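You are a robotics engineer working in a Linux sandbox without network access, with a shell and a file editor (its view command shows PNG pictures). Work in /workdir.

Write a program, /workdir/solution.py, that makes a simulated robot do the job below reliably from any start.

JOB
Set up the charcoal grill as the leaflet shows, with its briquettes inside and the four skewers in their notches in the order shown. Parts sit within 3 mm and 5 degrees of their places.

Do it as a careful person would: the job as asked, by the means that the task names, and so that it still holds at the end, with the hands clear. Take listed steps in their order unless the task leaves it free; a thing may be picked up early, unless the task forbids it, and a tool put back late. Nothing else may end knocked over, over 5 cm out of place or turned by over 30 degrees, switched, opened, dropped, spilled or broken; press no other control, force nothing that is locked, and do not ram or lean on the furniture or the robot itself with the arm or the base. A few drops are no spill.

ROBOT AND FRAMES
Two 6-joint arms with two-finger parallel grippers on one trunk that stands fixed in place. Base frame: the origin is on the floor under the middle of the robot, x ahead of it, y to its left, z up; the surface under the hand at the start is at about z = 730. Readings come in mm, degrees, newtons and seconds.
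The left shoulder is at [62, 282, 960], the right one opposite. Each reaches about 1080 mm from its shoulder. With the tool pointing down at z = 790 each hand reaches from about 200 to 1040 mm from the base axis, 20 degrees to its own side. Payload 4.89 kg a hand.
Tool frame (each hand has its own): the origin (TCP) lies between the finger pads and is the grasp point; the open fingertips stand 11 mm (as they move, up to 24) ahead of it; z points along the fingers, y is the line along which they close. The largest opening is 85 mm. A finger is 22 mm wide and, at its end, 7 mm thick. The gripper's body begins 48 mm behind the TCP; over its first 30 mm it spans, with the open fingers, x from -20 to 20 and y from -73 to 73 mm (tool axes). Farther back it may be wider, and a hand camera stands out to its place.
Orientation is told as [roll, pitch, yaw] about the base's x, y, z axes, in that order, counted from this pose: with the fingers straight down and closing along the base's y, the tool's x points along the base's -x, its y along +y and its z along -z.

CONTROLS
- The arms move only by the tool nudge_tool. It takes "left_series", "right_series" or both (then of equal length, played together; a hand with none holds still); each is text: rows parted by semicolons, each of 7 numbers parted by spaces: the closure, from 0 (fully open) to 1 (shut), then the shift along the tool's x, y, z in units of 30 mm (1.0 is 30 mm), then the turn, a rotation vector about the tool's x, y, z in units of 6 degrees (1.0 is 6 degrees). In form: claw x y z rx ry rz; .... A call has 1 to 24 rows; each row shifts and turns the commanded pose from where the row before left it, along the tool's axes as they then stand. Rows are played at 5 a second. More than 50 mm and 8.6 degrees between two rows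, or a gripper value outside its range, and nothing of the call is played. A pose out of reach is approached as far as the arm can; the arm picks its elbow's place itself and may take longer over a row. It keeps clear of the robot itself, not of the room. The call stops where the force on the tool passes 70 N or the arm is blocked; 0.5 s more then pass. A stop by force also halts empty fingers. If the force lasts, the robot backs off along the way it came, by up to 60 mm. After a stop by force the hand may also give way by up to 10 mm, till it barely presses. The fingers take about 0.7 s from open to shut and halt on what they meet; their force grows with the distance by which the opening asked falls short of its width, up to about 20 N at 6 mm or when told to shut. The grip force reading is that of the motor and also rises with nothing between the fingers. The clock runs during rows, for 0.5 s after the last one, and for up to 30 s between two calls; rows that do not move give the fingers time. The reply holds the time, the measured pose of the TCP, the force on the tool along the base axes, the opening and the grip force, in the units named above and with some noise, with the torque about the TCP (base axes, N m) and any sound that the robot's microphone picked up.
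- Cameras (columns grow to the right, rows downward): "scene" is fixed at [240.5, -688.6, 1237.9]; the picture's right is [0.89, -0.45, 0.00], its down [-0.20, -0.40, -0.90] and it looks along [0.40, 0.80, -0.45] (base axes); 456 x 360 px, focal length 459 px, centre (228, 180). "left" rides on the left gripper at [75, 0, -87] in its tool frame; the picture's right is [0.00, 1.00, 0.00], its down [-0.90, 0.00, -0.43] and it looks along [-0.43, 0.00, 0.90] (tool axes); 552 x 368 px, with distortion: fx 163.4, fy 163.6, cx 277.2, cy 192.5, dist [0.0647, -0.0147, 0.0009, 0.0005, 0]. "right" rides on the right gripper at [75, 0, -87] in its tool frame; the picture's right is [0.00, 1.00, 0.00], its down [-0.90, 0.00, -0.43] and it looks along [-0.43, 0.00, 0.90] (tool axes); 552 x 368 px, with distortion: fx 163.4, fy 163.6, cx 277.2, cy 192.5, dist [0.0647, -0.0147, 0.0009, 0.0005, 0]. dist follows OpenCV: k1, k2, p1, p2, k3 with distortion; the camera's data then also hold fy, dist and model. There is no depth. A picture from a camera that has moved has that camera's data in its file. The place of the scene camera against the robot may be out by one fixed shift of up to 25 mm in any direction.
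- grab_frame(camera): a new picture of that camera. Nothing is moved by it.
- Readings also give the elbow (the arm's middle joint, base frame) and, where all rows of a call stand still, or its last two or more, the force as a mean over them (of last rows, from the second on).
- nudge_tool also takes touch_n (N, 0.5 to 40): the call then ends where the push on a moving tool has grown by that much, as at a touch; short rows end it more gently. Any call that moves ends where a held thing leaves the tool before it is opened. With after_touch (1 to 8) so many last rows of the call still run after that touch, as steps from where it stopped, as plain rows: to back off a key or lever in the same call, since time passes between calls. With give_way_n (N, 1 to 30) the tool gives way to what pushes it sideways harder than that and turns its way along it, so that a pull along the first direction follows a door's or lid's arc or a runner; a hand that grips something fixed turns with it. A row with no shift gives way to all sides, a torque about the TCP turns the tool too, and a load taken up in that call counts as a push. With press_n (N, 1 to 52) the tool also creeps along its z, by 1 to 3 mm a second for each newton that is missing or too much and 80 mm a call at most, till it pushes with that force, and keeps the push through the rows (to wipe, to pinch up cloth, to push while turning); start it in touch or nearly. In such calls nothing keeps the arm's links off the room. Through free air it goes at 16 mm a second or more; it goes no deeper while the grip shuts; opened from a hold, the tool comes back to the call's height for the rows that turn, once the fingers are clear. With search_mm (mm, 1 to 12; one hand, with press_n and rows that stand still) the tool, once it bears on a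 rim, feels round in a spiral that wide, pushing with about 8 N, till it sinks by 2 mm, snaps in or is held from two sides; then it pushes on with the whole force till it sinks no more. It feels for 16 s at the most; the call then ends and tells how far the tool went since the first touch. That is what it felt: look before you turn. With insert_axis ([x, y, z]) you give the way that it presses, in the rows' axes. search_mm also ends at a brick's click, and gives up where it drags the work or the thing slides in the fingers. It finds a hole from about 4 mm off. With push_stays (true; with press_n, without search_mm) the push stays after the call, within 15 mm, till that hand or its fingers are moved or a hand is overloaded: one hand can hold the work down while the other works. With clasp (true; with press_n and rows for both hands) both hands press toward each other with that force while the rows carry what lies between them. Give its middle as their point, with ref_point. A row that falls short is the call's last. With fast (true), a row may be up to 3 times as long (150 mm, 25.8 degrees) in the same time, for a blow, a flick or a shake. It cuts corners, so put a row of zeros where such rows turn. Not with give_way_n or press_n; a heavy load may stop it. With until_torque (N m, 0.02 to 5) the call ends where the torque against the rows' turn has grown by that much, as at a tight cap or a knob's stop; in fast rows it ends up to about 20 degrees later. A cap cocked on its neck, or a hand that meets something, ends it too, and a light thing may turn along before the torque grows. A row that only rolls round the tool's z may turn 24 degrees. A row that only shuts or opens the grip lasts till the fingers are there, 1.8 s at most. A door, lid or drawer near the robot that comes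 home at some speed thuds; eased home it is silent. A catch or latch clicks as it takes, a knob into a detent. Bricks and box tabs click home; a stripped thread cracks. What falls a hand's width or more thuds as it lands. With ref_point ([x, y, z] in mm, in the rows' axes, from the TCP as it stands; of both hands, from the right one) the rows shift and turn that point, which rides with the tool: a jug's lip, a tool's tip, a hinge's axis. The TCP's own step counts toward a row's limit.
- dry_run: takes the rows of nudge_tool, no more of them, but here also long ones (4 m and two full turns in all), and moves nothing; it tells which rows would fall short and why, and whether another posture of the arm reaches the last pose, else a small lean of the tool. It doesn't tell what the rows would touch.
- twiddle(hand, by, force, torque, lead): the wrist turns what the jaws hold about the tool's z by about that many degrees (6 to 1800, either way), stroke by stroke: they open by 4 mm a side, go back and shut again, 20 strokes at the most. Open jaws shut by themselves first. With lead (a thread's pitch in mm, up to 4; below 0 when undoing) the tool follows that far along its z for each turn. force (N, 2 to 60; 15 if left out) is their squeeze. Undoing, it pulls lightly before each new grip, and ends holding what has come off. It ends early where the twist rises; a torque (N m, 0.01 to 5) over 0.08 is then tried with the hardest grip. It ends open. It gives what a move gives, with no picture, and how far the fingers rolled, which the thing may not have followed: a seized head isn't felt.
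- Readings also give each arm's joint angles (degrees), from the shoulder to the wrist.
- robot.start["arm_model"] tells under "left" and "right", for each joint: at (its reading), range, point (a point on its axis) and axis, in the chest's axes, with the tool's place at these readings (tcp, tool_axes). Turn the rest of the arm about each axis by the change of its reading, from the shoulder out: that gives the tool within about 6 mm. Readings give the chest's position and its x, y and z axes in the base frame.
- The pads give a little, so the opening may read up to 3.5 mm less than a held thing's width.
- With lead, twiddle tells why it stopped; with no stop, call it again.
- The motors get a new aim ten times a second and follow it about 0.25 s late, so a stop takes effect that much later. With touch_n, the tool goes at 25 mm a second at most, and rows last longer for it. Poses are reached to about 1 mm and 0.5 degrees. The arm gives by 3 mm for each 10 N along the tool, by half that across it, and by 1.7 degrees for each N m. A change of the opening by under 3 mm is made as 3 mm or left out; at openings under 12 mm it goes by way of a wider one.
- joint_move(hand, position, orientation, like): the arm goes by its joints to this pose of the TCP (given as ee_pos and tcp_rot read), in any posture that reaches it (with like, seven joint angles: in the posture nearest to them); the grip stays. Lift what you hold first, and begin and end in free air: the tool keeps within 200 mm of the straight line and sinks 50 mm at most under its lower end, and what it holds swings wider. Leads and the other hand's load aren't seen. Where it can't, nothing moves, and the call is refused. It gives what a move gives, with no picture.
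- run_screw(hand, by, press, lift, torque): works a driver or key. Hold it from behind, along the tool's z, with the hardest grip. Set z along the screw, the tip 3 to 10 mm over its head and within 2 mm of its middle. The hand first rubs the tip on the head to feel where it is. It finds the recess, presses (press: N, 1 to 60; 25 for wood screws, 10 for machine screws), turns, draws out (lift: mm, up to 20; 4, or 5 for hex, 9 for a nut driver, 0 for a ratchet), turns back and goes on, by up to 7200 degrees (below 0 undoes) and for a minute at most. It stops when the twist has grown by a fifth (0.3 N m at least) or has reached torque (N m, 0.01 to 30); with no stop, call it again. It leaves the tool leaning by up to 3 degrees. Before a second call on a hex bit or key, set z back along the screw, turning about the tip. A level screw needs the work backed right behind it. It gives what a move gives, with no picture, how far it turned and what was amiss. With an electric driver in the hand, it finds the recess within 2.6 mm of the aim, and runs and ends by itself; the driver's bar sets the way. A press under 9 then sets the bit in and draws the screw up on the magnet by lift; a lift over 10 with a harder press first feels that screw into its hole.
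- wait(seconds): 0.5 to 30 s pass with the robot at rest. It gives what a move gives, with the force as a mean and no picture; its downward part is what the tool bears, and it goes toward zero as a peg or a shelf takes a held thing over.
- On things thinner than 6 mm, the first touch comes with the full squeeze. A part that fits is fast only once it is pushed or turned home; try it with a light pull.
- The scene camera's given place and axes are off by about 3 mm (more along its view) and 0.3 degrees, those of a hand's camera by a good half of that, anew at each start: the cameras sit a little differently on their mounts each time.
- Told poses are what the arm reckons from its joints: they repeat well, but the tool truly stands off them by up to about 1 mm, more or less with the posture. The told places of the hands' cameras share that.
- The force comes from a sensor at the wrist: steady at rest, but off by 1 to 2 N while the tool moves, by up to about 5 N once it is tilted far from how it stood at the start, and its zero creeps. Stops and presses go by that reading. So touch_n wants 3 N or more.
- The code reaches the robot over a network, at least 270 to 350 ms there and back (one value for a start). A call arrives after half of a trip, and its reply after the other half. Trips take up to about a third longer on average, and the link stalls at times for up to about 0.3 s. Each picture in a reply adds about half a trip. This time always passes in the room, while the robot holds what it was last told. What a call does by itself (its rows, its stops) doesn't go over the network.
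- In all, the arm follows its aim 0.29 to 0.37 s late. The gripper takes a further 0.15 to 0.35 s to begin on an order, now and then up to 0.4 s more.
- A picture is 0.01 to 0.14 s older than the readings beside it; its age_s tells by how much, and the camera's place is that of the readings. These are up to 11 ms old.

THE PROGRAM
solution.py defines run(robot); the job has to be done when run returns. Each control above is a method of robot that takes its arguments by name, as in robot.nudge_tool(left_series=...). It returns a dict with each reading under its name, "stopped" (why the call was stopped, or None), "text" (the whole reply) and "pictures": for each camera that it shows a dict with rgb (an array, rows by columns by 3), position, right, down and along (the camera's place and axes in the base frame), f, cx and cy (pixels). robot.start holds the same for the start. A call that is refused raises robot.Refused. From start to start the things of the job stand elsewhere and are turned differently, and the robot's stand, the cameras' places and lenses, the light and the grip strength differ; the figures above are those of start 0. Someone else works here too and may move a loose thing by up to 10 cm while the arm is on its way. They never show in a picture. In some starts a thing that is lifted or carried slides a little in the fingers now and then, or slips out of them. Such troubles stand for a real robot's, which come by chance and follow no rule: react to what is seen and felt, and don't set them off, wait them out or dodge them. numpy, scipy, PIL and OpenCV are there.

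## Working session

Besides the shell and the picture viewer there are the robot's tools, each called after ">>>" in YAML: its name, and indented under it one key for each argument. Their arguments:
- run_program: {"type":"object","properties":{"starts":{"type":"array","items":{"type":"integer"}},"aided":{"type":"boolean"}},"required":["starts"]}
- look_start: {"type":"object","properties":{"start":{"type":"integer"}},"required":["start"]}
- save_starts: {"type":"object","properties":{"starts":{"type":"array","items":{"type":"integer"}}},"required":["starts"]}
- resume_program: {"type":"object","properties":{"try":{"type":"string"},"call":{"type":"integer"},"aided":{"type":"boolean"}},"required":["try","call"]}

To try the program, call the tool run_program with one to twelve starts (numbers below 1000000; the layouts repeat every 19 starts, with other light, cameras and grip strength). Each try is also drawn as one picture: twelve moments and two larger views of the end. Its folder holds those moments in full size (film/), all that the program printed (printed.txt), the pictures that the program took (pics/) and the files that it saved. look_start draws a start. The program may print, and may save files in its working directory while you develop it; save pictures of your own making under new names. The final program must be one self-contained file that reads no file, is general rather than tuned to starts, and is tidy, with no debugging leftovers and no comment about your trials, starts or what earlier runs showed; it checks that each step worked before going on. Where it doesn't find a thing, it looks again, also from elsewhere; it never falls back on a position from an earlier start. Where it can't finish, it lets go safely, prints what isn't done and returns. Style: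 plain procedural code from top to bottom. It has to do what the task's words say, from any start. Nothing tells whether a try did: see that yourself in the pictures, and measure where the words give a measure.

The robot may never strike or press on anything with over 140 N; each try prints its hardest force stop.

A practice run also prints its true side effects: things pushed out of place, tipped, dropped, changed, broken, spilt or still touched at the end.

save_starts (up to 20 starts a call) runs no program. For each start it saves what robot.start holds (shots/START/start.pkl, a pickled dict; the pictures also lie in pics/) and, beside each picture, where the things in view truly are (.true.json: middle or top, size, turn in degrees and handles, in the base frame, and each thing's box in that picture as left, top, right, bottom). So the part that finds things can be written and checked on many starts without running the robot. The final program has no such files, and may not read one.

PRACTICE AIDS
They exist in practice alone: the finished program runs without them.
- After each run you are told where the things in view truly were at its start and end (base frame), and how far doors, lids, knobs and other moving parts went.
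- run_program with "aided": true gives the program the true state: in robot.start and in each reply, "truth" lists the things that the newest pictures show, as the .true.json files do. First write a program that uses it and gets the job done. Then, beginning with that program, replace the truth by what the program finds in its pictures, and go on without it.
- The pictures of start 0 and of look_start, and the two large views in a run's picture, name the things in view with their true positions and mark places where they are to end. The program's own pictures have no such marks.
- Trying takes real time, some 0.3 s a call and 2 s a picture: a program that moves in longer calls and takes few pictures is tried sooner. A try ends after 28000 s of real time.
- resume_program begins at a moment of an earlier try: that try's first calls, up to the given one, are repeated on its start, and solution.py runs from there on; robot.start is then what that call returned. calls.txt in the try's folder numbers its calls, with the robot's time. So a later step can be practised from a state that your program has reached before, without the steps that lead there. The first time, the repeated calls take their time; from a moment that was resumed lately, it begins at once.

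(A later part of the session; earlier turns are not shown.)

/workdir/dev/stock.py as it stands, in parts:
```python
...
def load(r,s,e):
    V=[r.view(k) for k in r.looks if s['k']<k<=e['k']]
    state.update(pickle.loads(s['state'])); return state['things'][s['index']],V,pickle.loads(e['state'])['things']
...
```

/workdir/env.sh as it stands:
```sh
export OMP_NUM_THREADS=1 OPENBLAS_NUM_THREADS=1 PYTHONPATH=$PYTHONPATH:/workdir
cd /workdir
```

View /workdir/runs/024_start604/film.png

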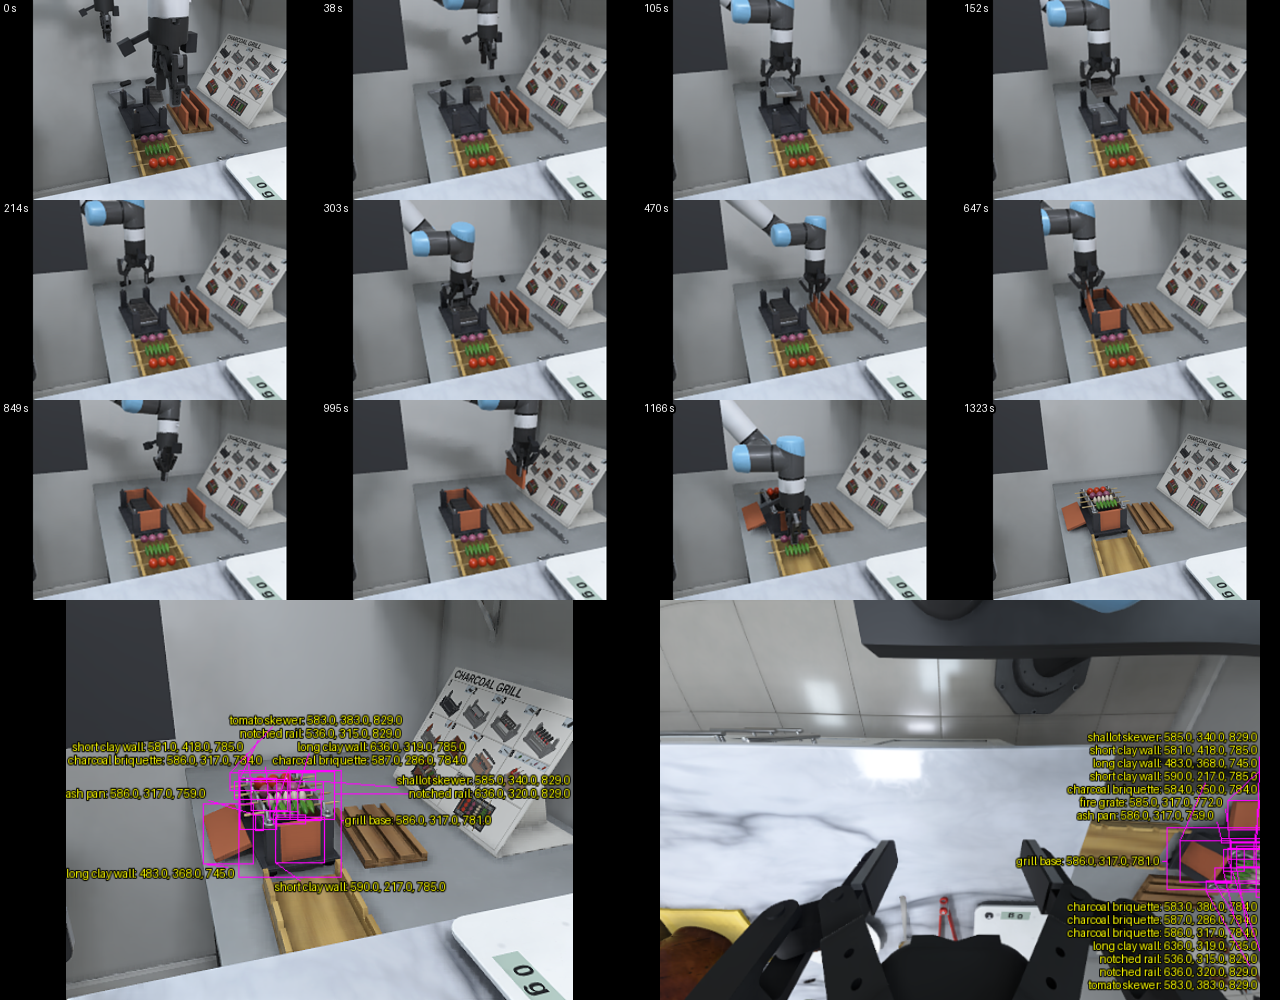

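```bash
cd /workdir; ls runs/024_start604; ls runs/024_start604/pics | head -5; ls runs/024_start604/pics | wc -l; sed -n 1,6p runs/024_start604/calls.txt | cut -c1-250; grep -n -i "left the tool\|slip" runs/024_start6*/calls.txt | cut -c1-200 | head -20; cat runs/024_start604/pics/$(ls runs/024_start604/pics | grep json | sed -n 10p)
```

```text
calls.txt
film
film.png
pics
printed.txt
solution.py
000_left.json
000_left.png
000_right.json
000_right.png
000_scene.json
332
1 1.5 s nudge_tool
2 1.8 s grab_frame
3 3.9 s nudge_tool
4 4.3 s grab_frame
5 7.4 s nudge_tool
6 9.8 s nudge_tool
{"position": [616.5, 194.0, 1007.6], "right": [0.0028, 1.0, 0.0003], "down": [0.9027, -0.0027, 0.4303], "along": [0.4303, -0.001, -0.9027], "f": 163.4, "cx": 277.2, "cy": 192.5, "fy": 163.6, "dist": [0.0647, -0.0147, 0.0009, 0.0005, 0], "model": "radial", "age_s": 0.039}
```

```bash
cd /workdir && . ./env.sh && awk '$2>590 && $2<1075' runs/024_start604/calls.txt | awk '{printf "%s:%d%s ", $1,$2,($4=="grab_frame"?"L":"")}'; echo; python - <<'E'
import glob,json
fs=sorted(glob.glob('runs/024_start604/pics/*.json'))
calls=[l.split() for l in open('runs/024_start604/calls.txt')]; L=[c for c in calls if c[3]=='grab_frame']
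print(len(fs),len(L))
for f,c in zip(fs[3:],L):
    if 590<float(c[1])<1075: print(f[-14:-5],c[0],c[1],json.load(open(f))['position'])
E
```

```text
262:590 263:593 264:595 265:597 266:597L 267:601 268:601L 269:603 270:603L 271:605 272:609 273:611 274:613 275:616 276:616L 277:620 278:620L 279:622 280:625 281:625L 282:627 283:632 284:634 285:637 286:637L 287:639 288:639L 289:641 290:647 291:648 292:651 293:655 294:661 295:663 296:665 297:666 298:668 299:669L 300:671 301:671L 302:673 303:677 304:679 305:681 306:683 307:684L 308:687 309:688L 310:689 311:692 312:692L 313:694 314:700 315:702 316:705 317:705L 318:707 319:707L 320:709 321:715 322:717 323:720 324:724 325:729 326:731 327:733 328:735 329:737 330:743 331:747 332:747L 333:753 334:753L 335:759 336:759L 337:764 338:765L 339:770 340:770L 341:772 342:773L 343:774 344:778 345:780 346:783 347:785 348:785L 349:789 350:789L 351:791 352:794 353:794L 354:796 355:802 356:804 357:808 358:808L 359:810 360:810L 361:812 362:817 363:820 364:823 365:827 366:833 367:834 368:837 369:839 370:840 371:843 372:849 373:853 374:853L 375:859 376:859L 377:865 378:865L 379:870 380:870L 381:876 382:876L 383:878 384:878L 385:880 386:884 387:886 388:889 389:891 390:891L 391:895 392:895L 393:897 394:900 395:900L 396:902 397:908 398:910 399:914 400:914L 401:916 402:916L 403:918 404:924 405:926 406:930 407:933 408:939 409:941 410:944 411:945 412:948 413:953 414:958 415:958L 416:963 417:964L 418:969 419:969L 420:975 421:975L 422:980 423:981L 424:983 425:983L 426:985 427:988 428:991 429:993 430:995 431:995L 432:999 433:999L 434:1001 435:1004 436:1004L 437:1006 438:1012 439:1015 440:1017 441:1019 442:1021 443:1021L 444:1028 445:1031 446:1031L 447:1034 448:1034L 449:1036 450:1039 451:1042 452:1044 453:1046 454:1047L 455:1050 456:1051L 457:1052 458:1055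 459:1055L 460:1057 461:1061 462:1063 463:1065 464:1066 465:1067L 466:1073 467:1073L 
166 163
/308_left 266 597.6 [639.2, 246.3, 970.1]
/310_left 268 601.4 [794.6, 210.3, 968.7]
/312_left 270 603.9 [794.8, 209.5, 935.9]
/319_left 276 616.5 [796.9, 203.7, 1010.1]
/321_left 278 620.5 [538.6, 237.0, 1010.7]
/324_left 281 625.4 [539.5, 236.2, 977.4]
/329_left 286 637.7 [539.5, 242.2, 984.6]
/331_left 288 639.7 [538.7, 237.0, 981.5]
/343_left 299 669.2 [796.1, 204.4, 969.2]
/345_left 301 671.5 [795.0, 200.5, 936.5]
/352_left 307 684.0 [795.0, 200.4, 1010.1]
/354_left 309 688.0 [538.2, 234.3, 1010.6]
/357_left 312 692.9 [537.6, 234.5, 978.0]
/362_left 317 705.9 [539.4, 239.2, 983.9]
/364_left 319 707.9 [539.7, 237.1, 981.5]
/378_left 332 747.9 [663.6, 403.3, 978.2]
/380_left 334 753.8 [499.3, 392.8, 979.3]
/383_left 336 759.5 [510.9, 230.4, 978.6]
/385_left 338 765.2 [671.2, 241.8, 978.5]
/387_left 340 770.8 [795.5, 200.9, 967.2]
/389_left 342 773.1 [794.6, 200.3, 935.6]
/395_left 348 785.7 [794.8, 199.9, 1010.8]
/397_left 350 789.7 [540.8, 235.1, 1011.0]
/400_left 353 794.5 [540.7, 236.5, 978.0]
/406_left 358 808.4 [540.9, 242.0, 983.7]
/408_left 360 810.4 [538.3, 235.2, 980.6]
/423_left 374 853.9 [661.7, 404.0, 978.5]
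/425_left 376 859.5 [499.2, 392.7, 978.7]
/427_left 378 865.3 [510.9, 230.6, 978.5]
/429_left 380 870.9 [671.4, 240.9, 978.2]
/431_left 382 876.5 [794.6, 200.1, 968.2]
/433_left 384 878.9 [795.5, 195.8, 934.8]
/439_left 390 891.7 [794.7, 198.5, 1010.4]
/442_left 392 895.8 [539.7, 236.4, 1010.4]
/445_left 395 900.7 [537.9, 235.2, 977.0]
/450_left 400 914.5 [539.4, 241.0, 983.9]
/452_left 402 916.5 [538.7, 237.2, 981.4]
/466_left 415 958.5 [662.8, 403.3, 978.5]
/468_left 417 964.1 [499.6, 394.6, 977.8]
/470_left 419 969.8 [510.7, 230.7, 978.0]
/472_left 421 975.5 [671.3, 241.5, 979.1]
/474_left 423 981.0 [794.5, 198.1, 967.6]
/476_left 425 983.4 [795.0, 198.6, 934.9]
/483_left 431 995.9 [797.3, 199.4, 1010.0]
/485_left 433 999.8 [538.3, 236.1, 1009.7]
/488_left 436 1004.6 [539.1, 233.6, 976.7]
/495_left 443 1021.9 [539.0, 240.3, 968.4]
/498_left 446 1031.9 [864.6, 249.8, 969.5]
/500_left 448 1034.8 [866.1, 250.1, 876.4]
/506_left 454 1047.0 [866.6, 251.6, 977.0]
/509_left 456 1051.0 [632.7, 393.6, 976.5]
/512_left 459 1055.5 [633.7, 396.2, 955.8]
/518_left 465 1067.3 [631.6, 395.3, 968.9]
/520_left 467 1073.5 [761.0, 12.5, 957.4]
```

```bash
cd /workdir && . ./env.sh && python - <<'E'
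import cv2,numpy as np
ims=[]
for n in (319,324,329,331,352,357,400,445,483,488,495,512):
    im=cv2.imread('runs/024_start604/pics/%d_left.png'%n); im=(255*(im/255.)**0.7).astype(np.uint8); cv2.putText(im,str(n),(4,16),0,0.6,(0,0,255),2); ims.append(im)
cv2.imwrite('tmp/m.png',np.vstack([np.hstack(ims[i:i+3]) for i in range(0,12,3)]))
E
```

```text
(no output)
```

View /workdir/tmp/m.png

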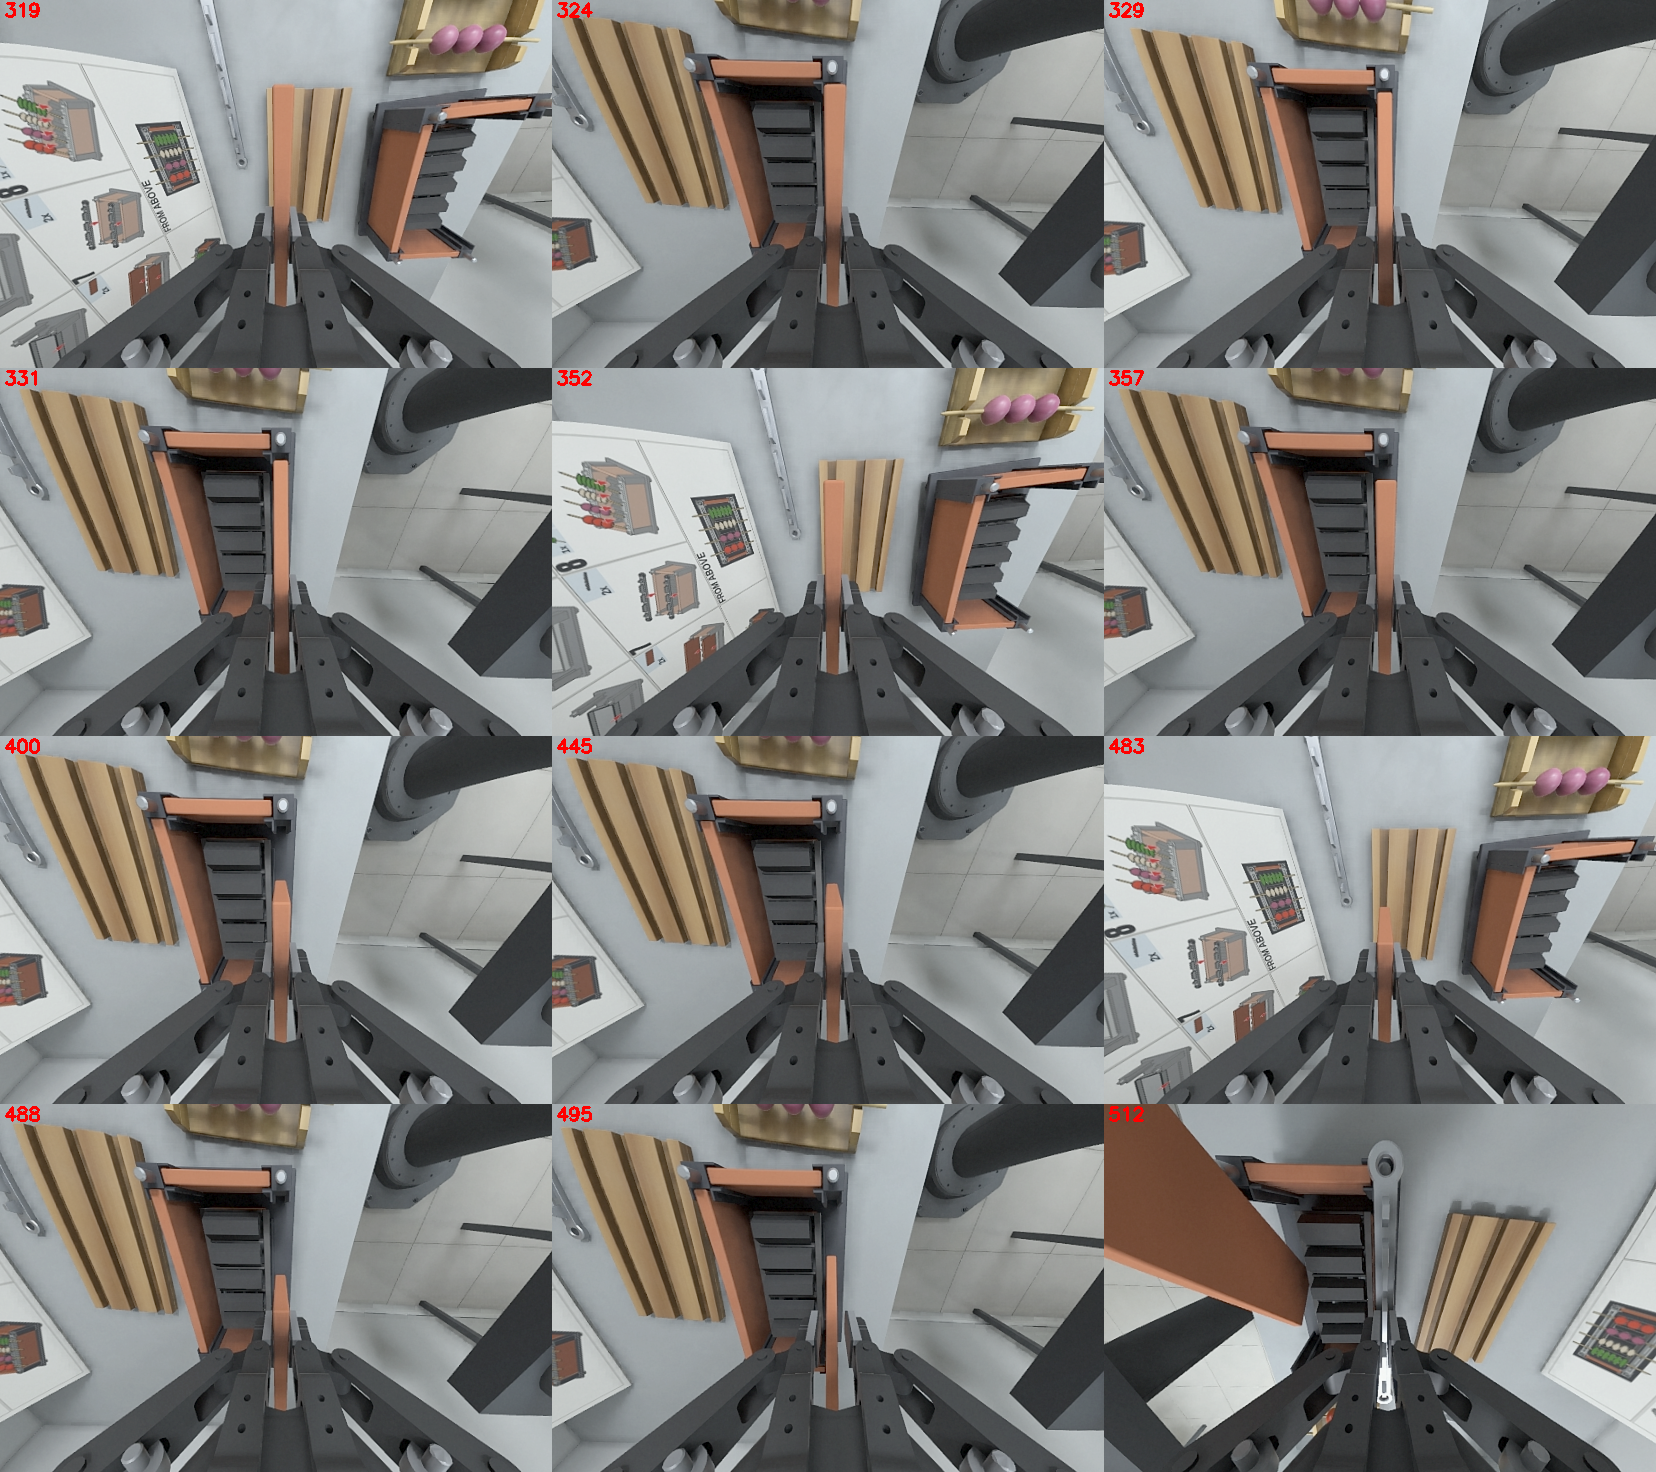

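>>> save_starts:
  starts: [604]

```text
shots/604: start.pkl, pics/000_scene.true.json, pics/000_right.true.json, pics/000_left.true.json
```

```bash
cd /workdir && . ./env.sh && cat dev/slides.py | head -30; grep -h "HELD.*wall" runs/02[0-3]*/log.txt | awk '{print $6}' | sort | uniq -c; grep -h -B5 "HELD.*wall False" runs/02[0-3]*/log.txt | grep HELD | cut -c1-170 | head -30
```

```text
import sys,re,glob
for f in sorted(glob.glob('/workdir/runs/%s_*/log.txt'%sys.argv[1])):
    L=open(f).read().split('\n'); n=0
    for i,l in enumerate(L):
        m=re.search(r'HELD (.*) (True|False) d \[(.*)\] w (\S+) nominal ERR \[(.*)\] (\S+) tilt (\S+)/(\S+)',l)
        if m:
            n+=1; e=[float(x) for x in m[5].split()]
            if max(map(abs,e))>2.2 or abs(float(m[6]))>2 or abs(float(m[7])-float(m[8]))>2 or m[2]=='False': print(f.split('/')[-2][4:],l.replace('HELD','')[:140])
    print(f.split('/')[-2],n,'held looks')
     50 False
    414 True
[324 759s]   HELD short wall False d [0.6 -0. 0.2 0. -0. -0. ] w 9.9 F 25.3 nominal ERR [0.6 0.3 -0.7] 0.1 tilt 5/5.5
[217 469s]   HELD short wall False d [-0.2 0. -0.2 -0. 0. -0. ] w 10.0 F 29.9 nominal ERR [0.9 -0.2 0.4] -0.4 tilt 0/0.1
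[283 624s]   HELD long wall False d [-0. 0.2 -0.1 -0.1 0. 0.2] w 10.0 F 30.7 nominal ERR [1.6 -0.8 22.4] -0.5 tilt 0/0.3
[262 576s]   HELD short wall False d [0.1 -0. -0.1 -0. 0. -0. ] w 10.1 F 30.0 nominal ERR [2. 0.7 1.3] -0.4 tilt 0/0.2
[279 665s]   HELD short wall False d [0.1 -0.2 0.1 -0.1 0.1 0. ] w 9.9 F 45.2 nominal ERR [-0.6 -0.8 -0.7] 0.4 tilt 21/21.4
[295 705s]   HELD short wall False d [0. -0. -0.2 0. -0. -0. ] w 9.9 F 44.6 nominal ERR [1.6 -0.7 -0.3] 0.5 tilt 0/0.5
[267 627s]   HELD short wall False d [0.1 -0. -0.3 0.1 0.1 0. ] w 10.0 F 33.8 nominal ERR [1.4 -0.5 -0.8] 0.5 tilt 0/0.1
[408 998s]   HELD long wall False d [0.1 0.1 0.1 0. 0. 0. ] w 10.0 F 33.7 nominal ERR [0.8 0.1 0.1] -0.2 tilt 2/2.2
[411 1003s]   HELD long wall False d [0.1 0.1 -0. 0.1 -0. 0.1] w 10.0 F 34.2 nominal ERR [1.3 0.9 0.1] -0.2 tilt 3/2.8
[428 1039s]   HELD long wall False d [0.3 0.2 -0.3 -0.1 -0.1 0. ] w 10.0 F 33.7 nominal ERR [0.9 -0.6 14.1] -0.3 tilt 0/0.1
[285 666s]   HELD short wall False d [0.1 -0. -0.2 0.1 -0.2 -0. ] w 10.0 F 39.3 nominal ERR [0.5 -0.2 0.7] -0.0 tilt 5/5.8
[338 785s]   HELD short wall False d [0.2 0.1 -0.2 -0. -0.2 -0.1] w 10.0 F 38.9 nominal ERR [-0.4 -0.1 3. ] -0.4 tilt 5/5.6
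[419 1002s]   HELD long wall False d [-0. 0. -0.1 -0. 0. -0. ] w 10.0 F 38.7 nominal ERR [-1.5 0.5 0.4] 0.3 tilt 0/0.3
[437 1044s]   HELD long wall False d [-0.1 -0.1 0. 0.1 0.1 0.1] w 10.0 F 39.1 nominal ERR [0.7 1. 2.2] 0.1 tilt 2/2.2
[339 859s]   HELD long wall False d [-0.7 -0.2 -0.2 0. -0.1 0.1] w 69.9 F 39.9 nominal ERR [-8.1 35.4 1.1] 0.9 tilt 89/90.0
[401 1054s]   HELD long wall False d [-0. -0. -0. 0. -0. -0.1] w 9.9 F 39.5 nominal ERR [0.4 -0.9 -4.2] 0.1 tilt 177/2.7
[405 1063s]   HELD long wall False d [-0. 0. -0. -0. -0. -0.] w 9.9 F 39.7 nominal ERR [0.3 -1.1 -5.1] 0.2 tilt 180/0.1
[315 716s]   HELD long wall False d [-0. -0.1 -0.2 0.1 0. 0.2] w 10.0 F 41.5 nominal ERR [-0.5 0.4 7.4] 0.2 tilt 0/0.4
[346 794s]   HELD long wall False d [0. -0. -0.1 0. -0. -0.1] w 10.0 F 41.8 nominal ERR [-0. 1. -0.7] -0.2 tilt 3/2.9
[388 898s]   HELD long wall False d [0.1 -0. -0.2 0. -0.1 -0.1] w 10.0 F 42.0 nominal ERR [0.3 0.3 -0.4] -0.4 tilt 2/2.5
[391 902s]   HELD long wall False d [0.1 -0. -0.2 0. -0.1 -0. ] w 10.0 F 42.0 nominal ERR [0.2 -0. -0.7] 0.1 tilt 3/3.0
[385 885s]   HELD long wall False d [-0. 0. -0.2 -0. 0. -0.2] w 10.1 F 37.7 nominal ERR [-0.4 0.6 7.2] -0.5 tilt 0/0.2
[311 784s]   HELD short wall False d [0.1 -0. -0.2 0. -0. -0. ] w 10.1 F 25.1 nominal ERR [0.6 0.8 2.3] 0.5 tilt 0/0.1
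[349 866s]   HELD short wall False d [0.3 0. -0. -0.1 -0. 0. ] w 10.1 F 24.8 nominal ERR [0.4 0.9 6.8] -0.4 tilt 0/0.1
[367 905s]   HELD short wall False d [-0.2 -0.1 0. -0. 0.1 0.1] w 10.1 F 24.9 nominal ERR [2.4 -0.2 -0.4] 0.2 tilt 6/5.8
[290 707s]   HELD short wall False d [0. -0.1 -0. -0. 0.1 0. ] w 9.9 F 33.4 nominal ERR [0.5 -0.1 -0.1] 0.3 tilt 5/5.5
[356 846s]   HELD long wall False d [-0.5 -0. 0. 0. -0. -0.2] w 9.9 F 33.9 nominal ERR [2.1 0.6 -0.6] -0.3 tilt 3/2.6
[333 800s]   HELD long wall False d [0.2 -0.1 -0. 0.1 -0. -0.1] w 10.0 F 32.3 nominal ERR [-0.7 -0.6 -0.6] 0.5 tilt 2/2.3
[291 699s]   HELD short wall False d [0.4 -0.1 -0.1 -0. 0.1 0. ] w 9.9 F 26.5 nominal ERR [1. 0.5 -0.4] -0.4 tilt 0/0.4
[439 1064s]   HELD long wall False d [0.2 0. -0.1 -0. -0. -0. ] w 10.1 F 36.4 nominal ERR [-0.2 -0.5 -1.3] -0.1 tilt 2/2.5
```

```bash
cd /workdir && . ./env.sh && cp -r src src_v13 && wc -l src/*.py && cat src/i_act.py
```

```text
  139 src/a_head.py
  116 src/b_parts.py
   81 src/c_camera.py
  143 src/d_fit.py
  151 src/e_search.py
  118 src/e_tumble.py
  206 src/f_motion.py
   71 src/g_task.py
  162 src/g_update.py
  211 src/h_plan.py
  240 src/i_act.py
 1638 total


# ---------------------------------------------------------------- taking and placing

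HARD_TO_SEE = ('briquette', 'short wall', 'long wall')
NUDGES = [(0, 0), (0, 0), (1.3, 0), (-1.3, 0), (0, 1.3), (0, -1.3)]


def withdraw(hand, load=()):
    start = state['aim'][hand]
    move(hand, drawn_back(start, 28), 9, still=0)
    above = travel_pose(state['aim'][hand], width(hand), load)
    if above[2, 3] > state['aim'][hand][2, 3]:
        move(hand, above, 25)


def close_on(plan):
    """Shuts the fingers on the thing; True if they hold it. They follow food that turns between them, step by step."""
    hand = plan['hand']
    set_opening(hand, plan['squeeze'])
    while plan['squeeze'] > 8 and width(hand) < plan['squeeze'] + 2.2:
        plan.update(across=width(hand), squeeze=plan['squeeze'] - 3.2)
        set_opening(hand, plan['squeeze'])
    return holding(plan)


def pick_up(plan):
    """Takes the thing and lifts it. False if it wasn't where the plan had it, or didn't come."""
    hand, thing, planned = plan['hand'], plan['thing'], plan['thing']['pose']
    take_turn(hand)
    state['opening'][hand] = plan['opening']
    travel(hand, travel_pose(drawn_back(planned @ plan['take'], 30), plan['opening']))
    above = max(top_of(thing) + 22 - (planned @ plan['flip'] @ plan['pinch'])[2, 3], 25)
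    for stage in range(2):
        if not sight(thing, look(hand)):
            take_stock(thing)
            return False
        if difference(planned, thing['pose']) > 6:
            return False
        hold = thing['pose'] @ plan['take']
        move(hand, drawn_back(hold, above), 25, still=2 - stage)
    descent = [drawn_back(hold, height) for height in np.linspace(above, 0, int(above / 4) + 2)[1:]]
    if play(hand, descent, touch_n=6) or not close_on(plan):
        thing['failed grips'].append(plan['take'])
        set_opening(hand, plan['opening'])
        withdraw(hand)
        take_stock(thing)
        return False
    plan['held'] = plan['taken'] = inverse(plan['hold'])
    plan['origin'], state['held'] = thing['pose'] @ plan['flip'], plan
    withdraw(hand, plan['load'])
    return True


def sight_in_hand(plan, view):
    """Measures how the thing sits in the fingers. True if that is as it was taken."""
    name, own, down = plan['thing']['name'], [dict(view, camera=view['mount'])], -view['where'][2, :3]
    near, near_edges = fit(name, plan['taken'], own, (0.5, 0.2, 0.4, 0.2, 0.3, 0.2), pivot=plan['pinch'])
    sunk = [pose(*depth * down) @ plan['taken'] for depth in (0, 7, 15, 23)]
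    far, far_edges = max((fit(name, guess, own, (5, 0.3, 4, 0.3, 4, 0.3), pivot=plan['pinch']) for guess in sunk),
                         key=lambda result: result[1])
    slid = far_edges > max(near_edges + 0.15, 0.5)
    plan['held'] = far if slid and name not in HARD_TO_SEE else near
    plan['thing']['pose'] = view['where'] @ plan['held']
    return not slid


def way_in(name):
    """The legs by which a part goes in: steps (x, y, z, pitch, roll) against its place, and whether a touch ends them.

    A wall dips one end between its guides first, and the pan one corner; that is slid home before the part is levelled.
    """
    entry = PLACES[name][1]
    if name == 'pan':
        return [([(-2.5, -2.5, 14, 1.5, -3), (-2.5, -2.5, 5.6, 1.5, -3)], True), ([(1.4, 1.4, 5.6, 1.5, -3)], False),
                ([(1.2, 1.2, 2.2, 0, 0), (0.4, 0.4, 1.8, 0, 0)], False), ([(0.4, 0.4, -3, 0, 0)], True)]
    steps = [(0, 0, entry + 5, 0, 0), (0, 0, max(entry - 6, 3.5), 0, 0)]
    if 'wall' in name:
        dip = np.degrees(4 / KINDS[name]['corners'][:, 0].max())
        steps = [(-2.2, 0, entry + 9, dip, 0), (-2.2, 0, entry - 0.5, dip, 0), (0.8, 0, entry - 0.5, dip, 0),
                 (0.8, 0, entry - 5, 0, 0), (0, 0, entry - 12, 0, 0)]
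    return [(steps + [(0, 0, 3, 0, 0), (0, 0, -3, 0, 0)], True)]


def let_go(plan):
    hand = plan['hand']
    settle(plan['thing'], read_pose(hand) @ plan['held'], anew=True)
    state['held'] = None
    set_opening(hand, plan['release'])
    withdraw(hand)


def set_down(plan, where):
    """Lowers the held thing until it stands at a pose outside the grill, and lets go."""
    hand, goal = plan['hand'], where @ inverse(plan['held'])
    travel(hand, travel_pose(goal, plan['across'], plan['load']), plan['load'])
    move(hand, raised(goal, -4), 5, still=0, touch_n=6)
    let_go(plan)
    settle(plan['thing'], where, anew=True)
    plan['thing']['fallen'] = tilt_of(where) > 5 or where is plan['origin'] and plan['thing']['fallen']


def put_aside(plan):
    """Puts the held thing back, or on the bare table if it had fallen."""
    aside = plan['thing']['fallen'] and plan_relay(plan['thing'], [plan], way_stations(plan['thing']['name']))
    set_down(plan, aside['target'] if aside else plan['origin'])


def insert(plan):
    """Brings the held thing to its place in the base. Tells whether it is 'in', 'blocked', or the base is 'gone'."""
    hand, thing, base = plan['hand'], plan['thing'], the('base')
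    legs, (_, entry, near_enough) = way_in(thing['name']), PLACES[thing['name']]
    first = legs[0][0][0]

    def goal(x, y, z, pitch, roll):
        nudge = pose(*NUDGES[thing['misses'] % len(NUDGES)])
        return base['pose'] @ plan['place'] @ nudge @ pose(x, y, z, 0, pitch, roll) @ inverse(plan['held'])

    travel(hand, travel_pose(goal(*first), plan['across'], plan['load']), plan['load'])
    for _ in range(2):
        for stage in range(2):
            view = look(hand)
            sight_in_hand(plan, view)
            if not sight_base([view]) and stage:
                return 'gone'
            start = goal(*first)
            move(hand, raised(start, max(state['aim'][hand][2, 3] - start[2, 3], 0)), still=1)
            if state['aim'][hand][2, 3] > start[2, 3] + 6 and move(hand, start, 6.5, touch_n=6):
                return 'blocked'
        last = np.array(first)
        for steps, gently in legs:
            frames = []
            for step in np.array(steps):
                pace = 4.5 if step[2] >= 3 and last[2] < entry - 5.5 else 1.5
                rows = np.linspace(last, step, int(np.linalg.norm(step - last) / pace) + 2)[1:]
                frames += [goal(*row) for row in rows]
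                last = step
            if play(hand, frames, still=0, **{'touch_n': 5 + 2 * min(thing['misses'], 3)} if gently else {}):
                break
        if read_pose(hand)[2, 3] - goal(0, 0, 0, 0, 0)[2, 3] < near_enough:
            let_go(plan)
            return 'in'
        thing['misses'] += 1
        move(hand, raised(state['aim'][hand], start[2, 3] + 4 - state['aim'][hand][2, 3]), 8)
    return 'blocked'


def confirm(plan):
    """Notes the thing as fitted if it shows in its place, and takes stock if not."""
    thing, view = plan['thing'], look(plan['hand'])
    sight_base([view], (3, 3, 0.7, 0.3, 0.3, 2))
    seat = the('base')['pose'] @ plan['place']
    frame, edges, _ = judge(thing['name'], seat, [view], others_than(thing), (4, 4, 2, 2, 2, 4))
    if edges > 0.4 and difference(seat, frame) < 4.8:
        thing.update(place=plan['place'], pose=seat)
    else:
        take_stock(thing)


def drag(plan):
    hand, thing = plan['hand'], plan['thing']
    take_turn(hand)
    set_opening(hand, 0)
    travel(hand, travel_pose(plan['touch'], 0))
    if move(hand, raised(plan['touch'], -12), 5, still=0, touch_n=5):
        move(hand, plan['pull'] @ state['aim'][hand], 7, press_n=9)
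        state['aim'][hand], thing['pose'] = read_pose(hand), plan['pull'] @ thing['pose']
    withdraw(hand)
    take_stock(thing)


def carry_out(plan):
    hand, thing = plan['hand'], plan['thing']
    if not pick_up(plan):
        return
    steady = sight_in_hand(plan, look(hand)) or thing['name'] not in HARD_TO_SEE or thing['tries'] > 5
    if plan['place'] is None:
        set_down(plan, plan['target'])
        if tilt_of(plan['target']) > 5:
            take_stock(thing)
        return
    outcome = insert(plan) if steady else 'slid'
    if outcome == 'in':
        confirm(plan)
        return
    put_aside(plan)
    if outcome == 'gone' or outcome == 'blocked' and thing['misses'] != 2:
        take_stock(the('base'))


STEPS = ['pan', 'grate', 'briquette', 'short wall', 'long wall', 'rail', *SKEWERS]


def steps_left():
    return [name for name in STEPS if free_places(name)]


def assemble():
    while steps_left():
        plan = next_move(steps_left()[0])
        thing = plan['thing']
        thing['tries'] += 1
        if thing['tries'] > 14:
            raise Trouble('the %s would not go in' % thing['name'])
        try:
            (drag if 'pull' in plan else carry_out)(plan)
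        except Slipped:
            let_go(plan)
            thing['failed grips'].append(plan['take'])
            thing.update(fallen=True, pose=raised(thing['pose'], TABLE - thing['pose'][2, 3]))
            take_stock(thing)
        if not steps_left():
            take_stock(the('base'))


def give_up(reason):
    """Lowers what is still held until it rests, lets go, and tells what isn't done."""
    plan = state['held']
    if plan:
        state['held'], frame = None, read_pose(plan['hand'])
        move(plan['hand'], raised(frame, TABLE - 4 - carried(frame, plan['load'])[:, 2].min()), 5, still=0, touch_n=6)
        let_go(plan)
    print('Stopped: %s. Not in place: %s.' % (reason, ', '.join(steps_left())))


def run(robot):
    state.update(robot=robot, reply=robot.start, things=[], white={}, parked=None, held=None,
                 opening={hand: FULL_OPENING for hand in SIDE}, mount={hand: CAMERA_MOUNT for hand in SIDE})
    state['aim'] = {hand: read_pose(hand) for hand in SIDE}
    state['told mount'] = {hand: inverse(read_pose(hand)) @ told_camera(robot.start['pictures'][hand]) for hand in SIDE}
    try:
        measure_table()
        find_everything()
        base = the('base')
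        if base['pose'][1, 0] < 0:
            base['pose'] = base['pose'] @ pose(yaw=180)
        assemble()
        take_turn(state['parked'])
    except (Trouble, robot.Refused) as reason:
        give_up(reason)
```

```bash
cd /workdir && cat src/g_task.py src/g_update.py
```

```text
# ---------------------------------------------------------------- learning the room

def measure_table():
    """Calibrates both cameras and finds the table's front edge and the wall at its left."""
    views = []
    for hand in SIDE:
        first = state['robot'].start['pictures'][hand]
        _, y, z = state['aim'][hand][:3, 3]
        own = [make_view(hand, first, state['aim'][hand], width(hand))]
        move(hand, pose(500, y, max(z, 1020)))
        own.append(look(hand))
        state['mount'][hand], found = calibrate_camera(own)
        state['white'][hand] = np.mean([view['table'][1:] for view in own], 0)
        if found < 0.7:
            raise Trouble('the %s camera does not show its fingers' % hand)
        views += [dict(view, camera=view['where'] @ state['mount'][hand]) for view in own]
    xs, ys = np.arange(200, 760, CELL), np.arange(-200, 900, CELL)
    edges = plan_view(views, (200, 760, -200, 900), TABLE, KINDS['pan'])[..., 0]
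    front = farthest_line(xs, np.percentile(edges[ys < 500], 25, axis=0))
    left = farthest_line(ys, np.percentile(-edges[:, xs > front + 20], 30, axis=1) * (ys > 450))
    state['table'] = front, front + TABLE_DEPTH, left - TABLE_WIDTH, left


def farthest_line(positions, strengths):
    if strengths.max() < 0.15:
        raise Trouble('the edges of the table do not show')
    last = np.flatnonzero(strengths > 0.6 * strengths.max())[-1]
    return positions[np.argmax(strengths * (np.abs(positions - positions[last]) < 10))]


def survey(shift=0.0):
    """Pictures of the whole table."""
    front, _, _, left = state['table']
    views = []
    for hand, lanes in (('right', (left - 790, left - 590)), ('left', (left - 400, left - 195))):
        take_turn(hand)
        for lane, order in zip(lanes, (1, -1)):
            for x, pitch in [(130, 0), (280, 0), (415, -15)][::order]:
                views.append(look_from(hand, pose(front + x - shift, lane - shift, 920, pitch=pitch)))
    return views


def whole_table():
    front, _, right, left = state['table']
    return front + 15, front + 620, right + 20, left - 20


def find_everything():
    wanted = [name for name, count in COUNTS.items() for _ in range(count)]
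    for shift in (0, 60):
        views = survey(shift)
        for name in list(wanted):
            frame = find(name, views, whole_table(), state['things'])
            if frame is not None:
                wanted.remove(name)
                members = {'full rack': [('rack', np.eye(4))] + WALL_SLOTS, 'leaflet foot': [('leaflet', np.eye(4))]}
                state['things'] += [{'name': member, 'pose': frame @ offset, 'rest': usual_rest(member), 'place': None,
                                     'fallen': False, 'misses': 0, 'tries': 0, 'failed grips': []}
                                    for member, offset in members.get(name, [(name, np.eye(4))])]
        if not wanted:
            return
    raise Trouble('not found: ' + ', '.join(wanted))


def the(name):
    return next(thing for thing in state['things'] if thing['name'] == name)


def others_than(*left_out):
    return [thing for thing in state['things'] if not any(thing is each for each in left_out)]


# ---------------------------------------------------------------- keeping track of the things

def levelled(thing):
    """The thing's pose, at the height and in the attitude in which it rests."""
    return pose(*thing['pose'][:2, 3], 0, yaw_of(thing['pose'] @ inverse(thing['rest']))) @ thing['rest']


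def settle(thing, frame, anew=False):
    """Notes a thing's new pose, with the base's also those of the parts in it. Anew: it rests in another way now."""
    thing['pose'] = frame
    if anew:
        thing['rest'] = pose(*-frame[:2, 3]) @ frame
    for each in state['things']:
        if each['place'] is not None and thing['name'] == 'base':
            each['pose'] = frame @ each['place']


def sight(thing, view):
    """Brings a thing's pose up to date from a view; False if it doesn't show where it was."""
    frame, edges, colour = judge(thing['name'], levelled(thing), [view], others_than(thing), (6, 6, 0.7, 0.3, 0.3, 4))
    found = edges > 0.5 and colour > 0.15
    if found:
        settle(thing, frame)
    return found


def sight_base(views, slack=(4, 4, 0.7, 0.3, 0.3, 2)):
    """Like sight, for the base together with the walls and rails that it carries."""
    base = the('base')
    fitted = [thing for thing in state['things'] if thing['place'] is not None and top_of(thing) > TABLE + 85]
    blockers = solids_of(neighbours(others_than(base, *fitted), base['pose']))
    frame, edges = fit('base', levelled(base), views, slack, blockers,
                       fittings=solids_of(dict(thing, pose=thing['place']) for thing in fitted))
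    if edges > 0.45:
        settle(base, frame)
    return edges > 0.45


def look_round(centre):
    """Pictures of a place on the table from four sides, taken by the arm that reaches it well."""
    hand = min(SIDE, key=lambda each: max(posture(each, pose(*centre, 900))[2], 680) + 20 * (each == state['parked']))
    take_turn(hand)
    set_opening(hand, 0)
    heading = posture(hand, pose(*centre, 900))[0]
    return [look_from(hand, raised(travel_pose(pose(*centre, 0, heading + turn) @ pose(-20, pitch=-15), 0), 30))
            for turn in (-135, -45, 45, 135)]


def resting(name, frame):
    """The pose nearest to this one in which a part lies still on the table or in its holder."""
    corners, middle = KINDS[name]['corners'], middle_of(name, frame)
    pairs = [(frame @ each, pose(*middle[:2], 0, yaw_of(frame @ each @ inverse(rest))) @ rest)
             for each in KINDS[name]['symmetries'] for rest in [usual_rest(name), *KINDS[name]['rests']]]
    distances = [np.linalg.norm(carried(now, corners) - carried(then, corners), axis=1).max() for now, then in pairs]
    return pairs[np.argmin(distances)][1]


def free_places(name):
    taken = [thing['place'] for thing in state['things'] if thing['name'] == name and thing['place'] is not None]
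    return [place @ turn for place in PLACES[name][0] for turn in KINDS[name]['turns']
            if all(np.linalg.norm((other - place)[:3, 3]) > 10 for other in taken)]


def on_table(points):
    front, back, right, left = state['table']
    return np.all((points[..., :2] > [front, right]) & (points[..., :2] < [back, left]))


def may_have_moved(part):
    """Guides, pegs and walls keep most fitted parts from being knocked out of their places."""
    exposed = SKEWERS + ('briquette',) * bool(free_places('long wall'))
    return part['place'] is None or part['name'] in exposed


def locate(thing, views, centre):
    """Notes where a part near the centre is: in a place in the base, at rest, or anyhow. Tells how well it shows."""
    name, others, base = thing['name'], others_than(thing), the('base')['pose']
    trust, thing['place'] = 0.3 if thing['place'] is not None else 0.1, None
    guesses = []
    for guess in hunt(name, views, centre, others):
        guess = most_alike(name, guess, thing['pose'])
        if on_table(middle_of(name, guess)) and all(difference(other, guess) > 6 for other in guesses):
            guesses.append(guess)
    trials = [(guess, (4, 4, 4, 4, 4, 4), 0, None) for guess in guesses[:6]]
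    trials += [(most_alike(name, resting(name, guess), thing['pose']), (5, 5, 0.3, 0.3, 0.3, 4), 0.1, None)
               for guess in guesses[:3]]
    trials += [(base @ place, (1.5, 1.5, 0.5, 0.3, 0.3, 1), trust, place) for place in free_places(name)
               if np.linalg.norm((base @ place)[:2, 3] - centre) < 140]
    results = [(0, 0, thing['pose'], None)]
    for guess, slack, bonus, place in trials:
        frame, edges, colour = judge(name, guess, views, others, slack)
        gap = max(clearance(skin_of(name, frame @ roll), solids_of(others)) for roll in KINDS[name]['rolls'])
        overlap = max(-2 - gap, 0) if place is None else 0
        results.append((edges + 0.3 * colour + bonus - overlap / 10, edges + 0.3 * colour, frame, place))
    _, merit, frame, thing['place'] = max(results, key=lambda result: result[0])
    settle(thing, raised(frame, max(TABLE - carried(frame, KINDS[name]['corners'])[:, 2].min(), 0)), anew=True)
    return merit


def relocate(thing, views):
    """Looks for the base or a holder, which stay level, near where it was."""
    name, (x, y) = thing['name'], thing['pose'][:2, 3]
    apart = [each for each in others_than(thing) if each['place'] is None and HOLDER.get(each['name']) != name]
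    frame = find(name, views, (x - 130, x + 130, y - 130, y + 130), apart)
    if frame is not None:
        settle(thing, most_alike(name, frame, thing['pose']))
    return frame is not None


def shows(thing, views):
    """Whether a thing shows about where it was; a loose one is brought up to date."""
    if thing['name'] == 'base':
        return sight_base(views, (12, 12, 0.7, 0.3, 0.3, 6))
    if thing['place'] is not None:
        return judge(thing['name'], thing['pose'], views, others_than(thing), (2, 2, 0.7, 0.3, 0.3, 2))[1] > 0.55
    frame, edges, _ = judge(thing['name'], levelled(thing), views, others_than(thing), (10, 10, 0.7, 0.3, 0.3, 6))
    if edges > 0.55:
        settle(thing, frame)
    return edges > 0.55


def search_table(thing):
    """Notes where on the whole table a thing may be."""
    views = survey()
    for rest in [usual_rest(thing['name']), *KINDS[thing['name']]['rests']]:
        frame = find(thing['name'], views, whole_table(), others_than(thing), rest)
        if frame is not None:
            thing['place'] = None
            settle(thing, frame, anew=True)
            return


def take_stock(thing):
    """Looks round a thing that isn't where it should be, and brings it and its neighbours up to date."""
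    findings = []
    for attempt in range(4):
        if attempt == 2:
            search_table(thing)
        centre = middle_of(thing['name'], thing['pose'])[:2]
        views = look_round(centre)
        near = neighbours(others_than(thing, the('leaflet')), pose(*centre), 200)
        for each in near:
            if each['name'] not in PLACES and not shows(each, views):
                relocate(each, views)
        doubted = [each for each in near if each['name'] in PLACES and may_have_moved(each) and not shows(each, views)]
        if thing['name'] in PLACES:
            merit = locate(thing, views, centre)
        else:
            merit = float(shows(thing, views) or relocate(thing, views))
        for each in doubted:
            if not shows(each, views):
                locate(each, views, middle_of(each['name'], each['pose'])[:2])
        if merit > 0.75 and (attempt or np.linalg.norm(middle_of(thing['name'], thing['pose'])[:2] - centre) < 80):
            return
        findings.append((merit, dict(thing)))
    merit, likeliest = max(findings, key=lambda finding: finding[0])
    if merit < 0.55:
        thing['place'] = None
        raise Trouble('the %s is lost' % thing['name'])
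    thing.update(likeliest)
```

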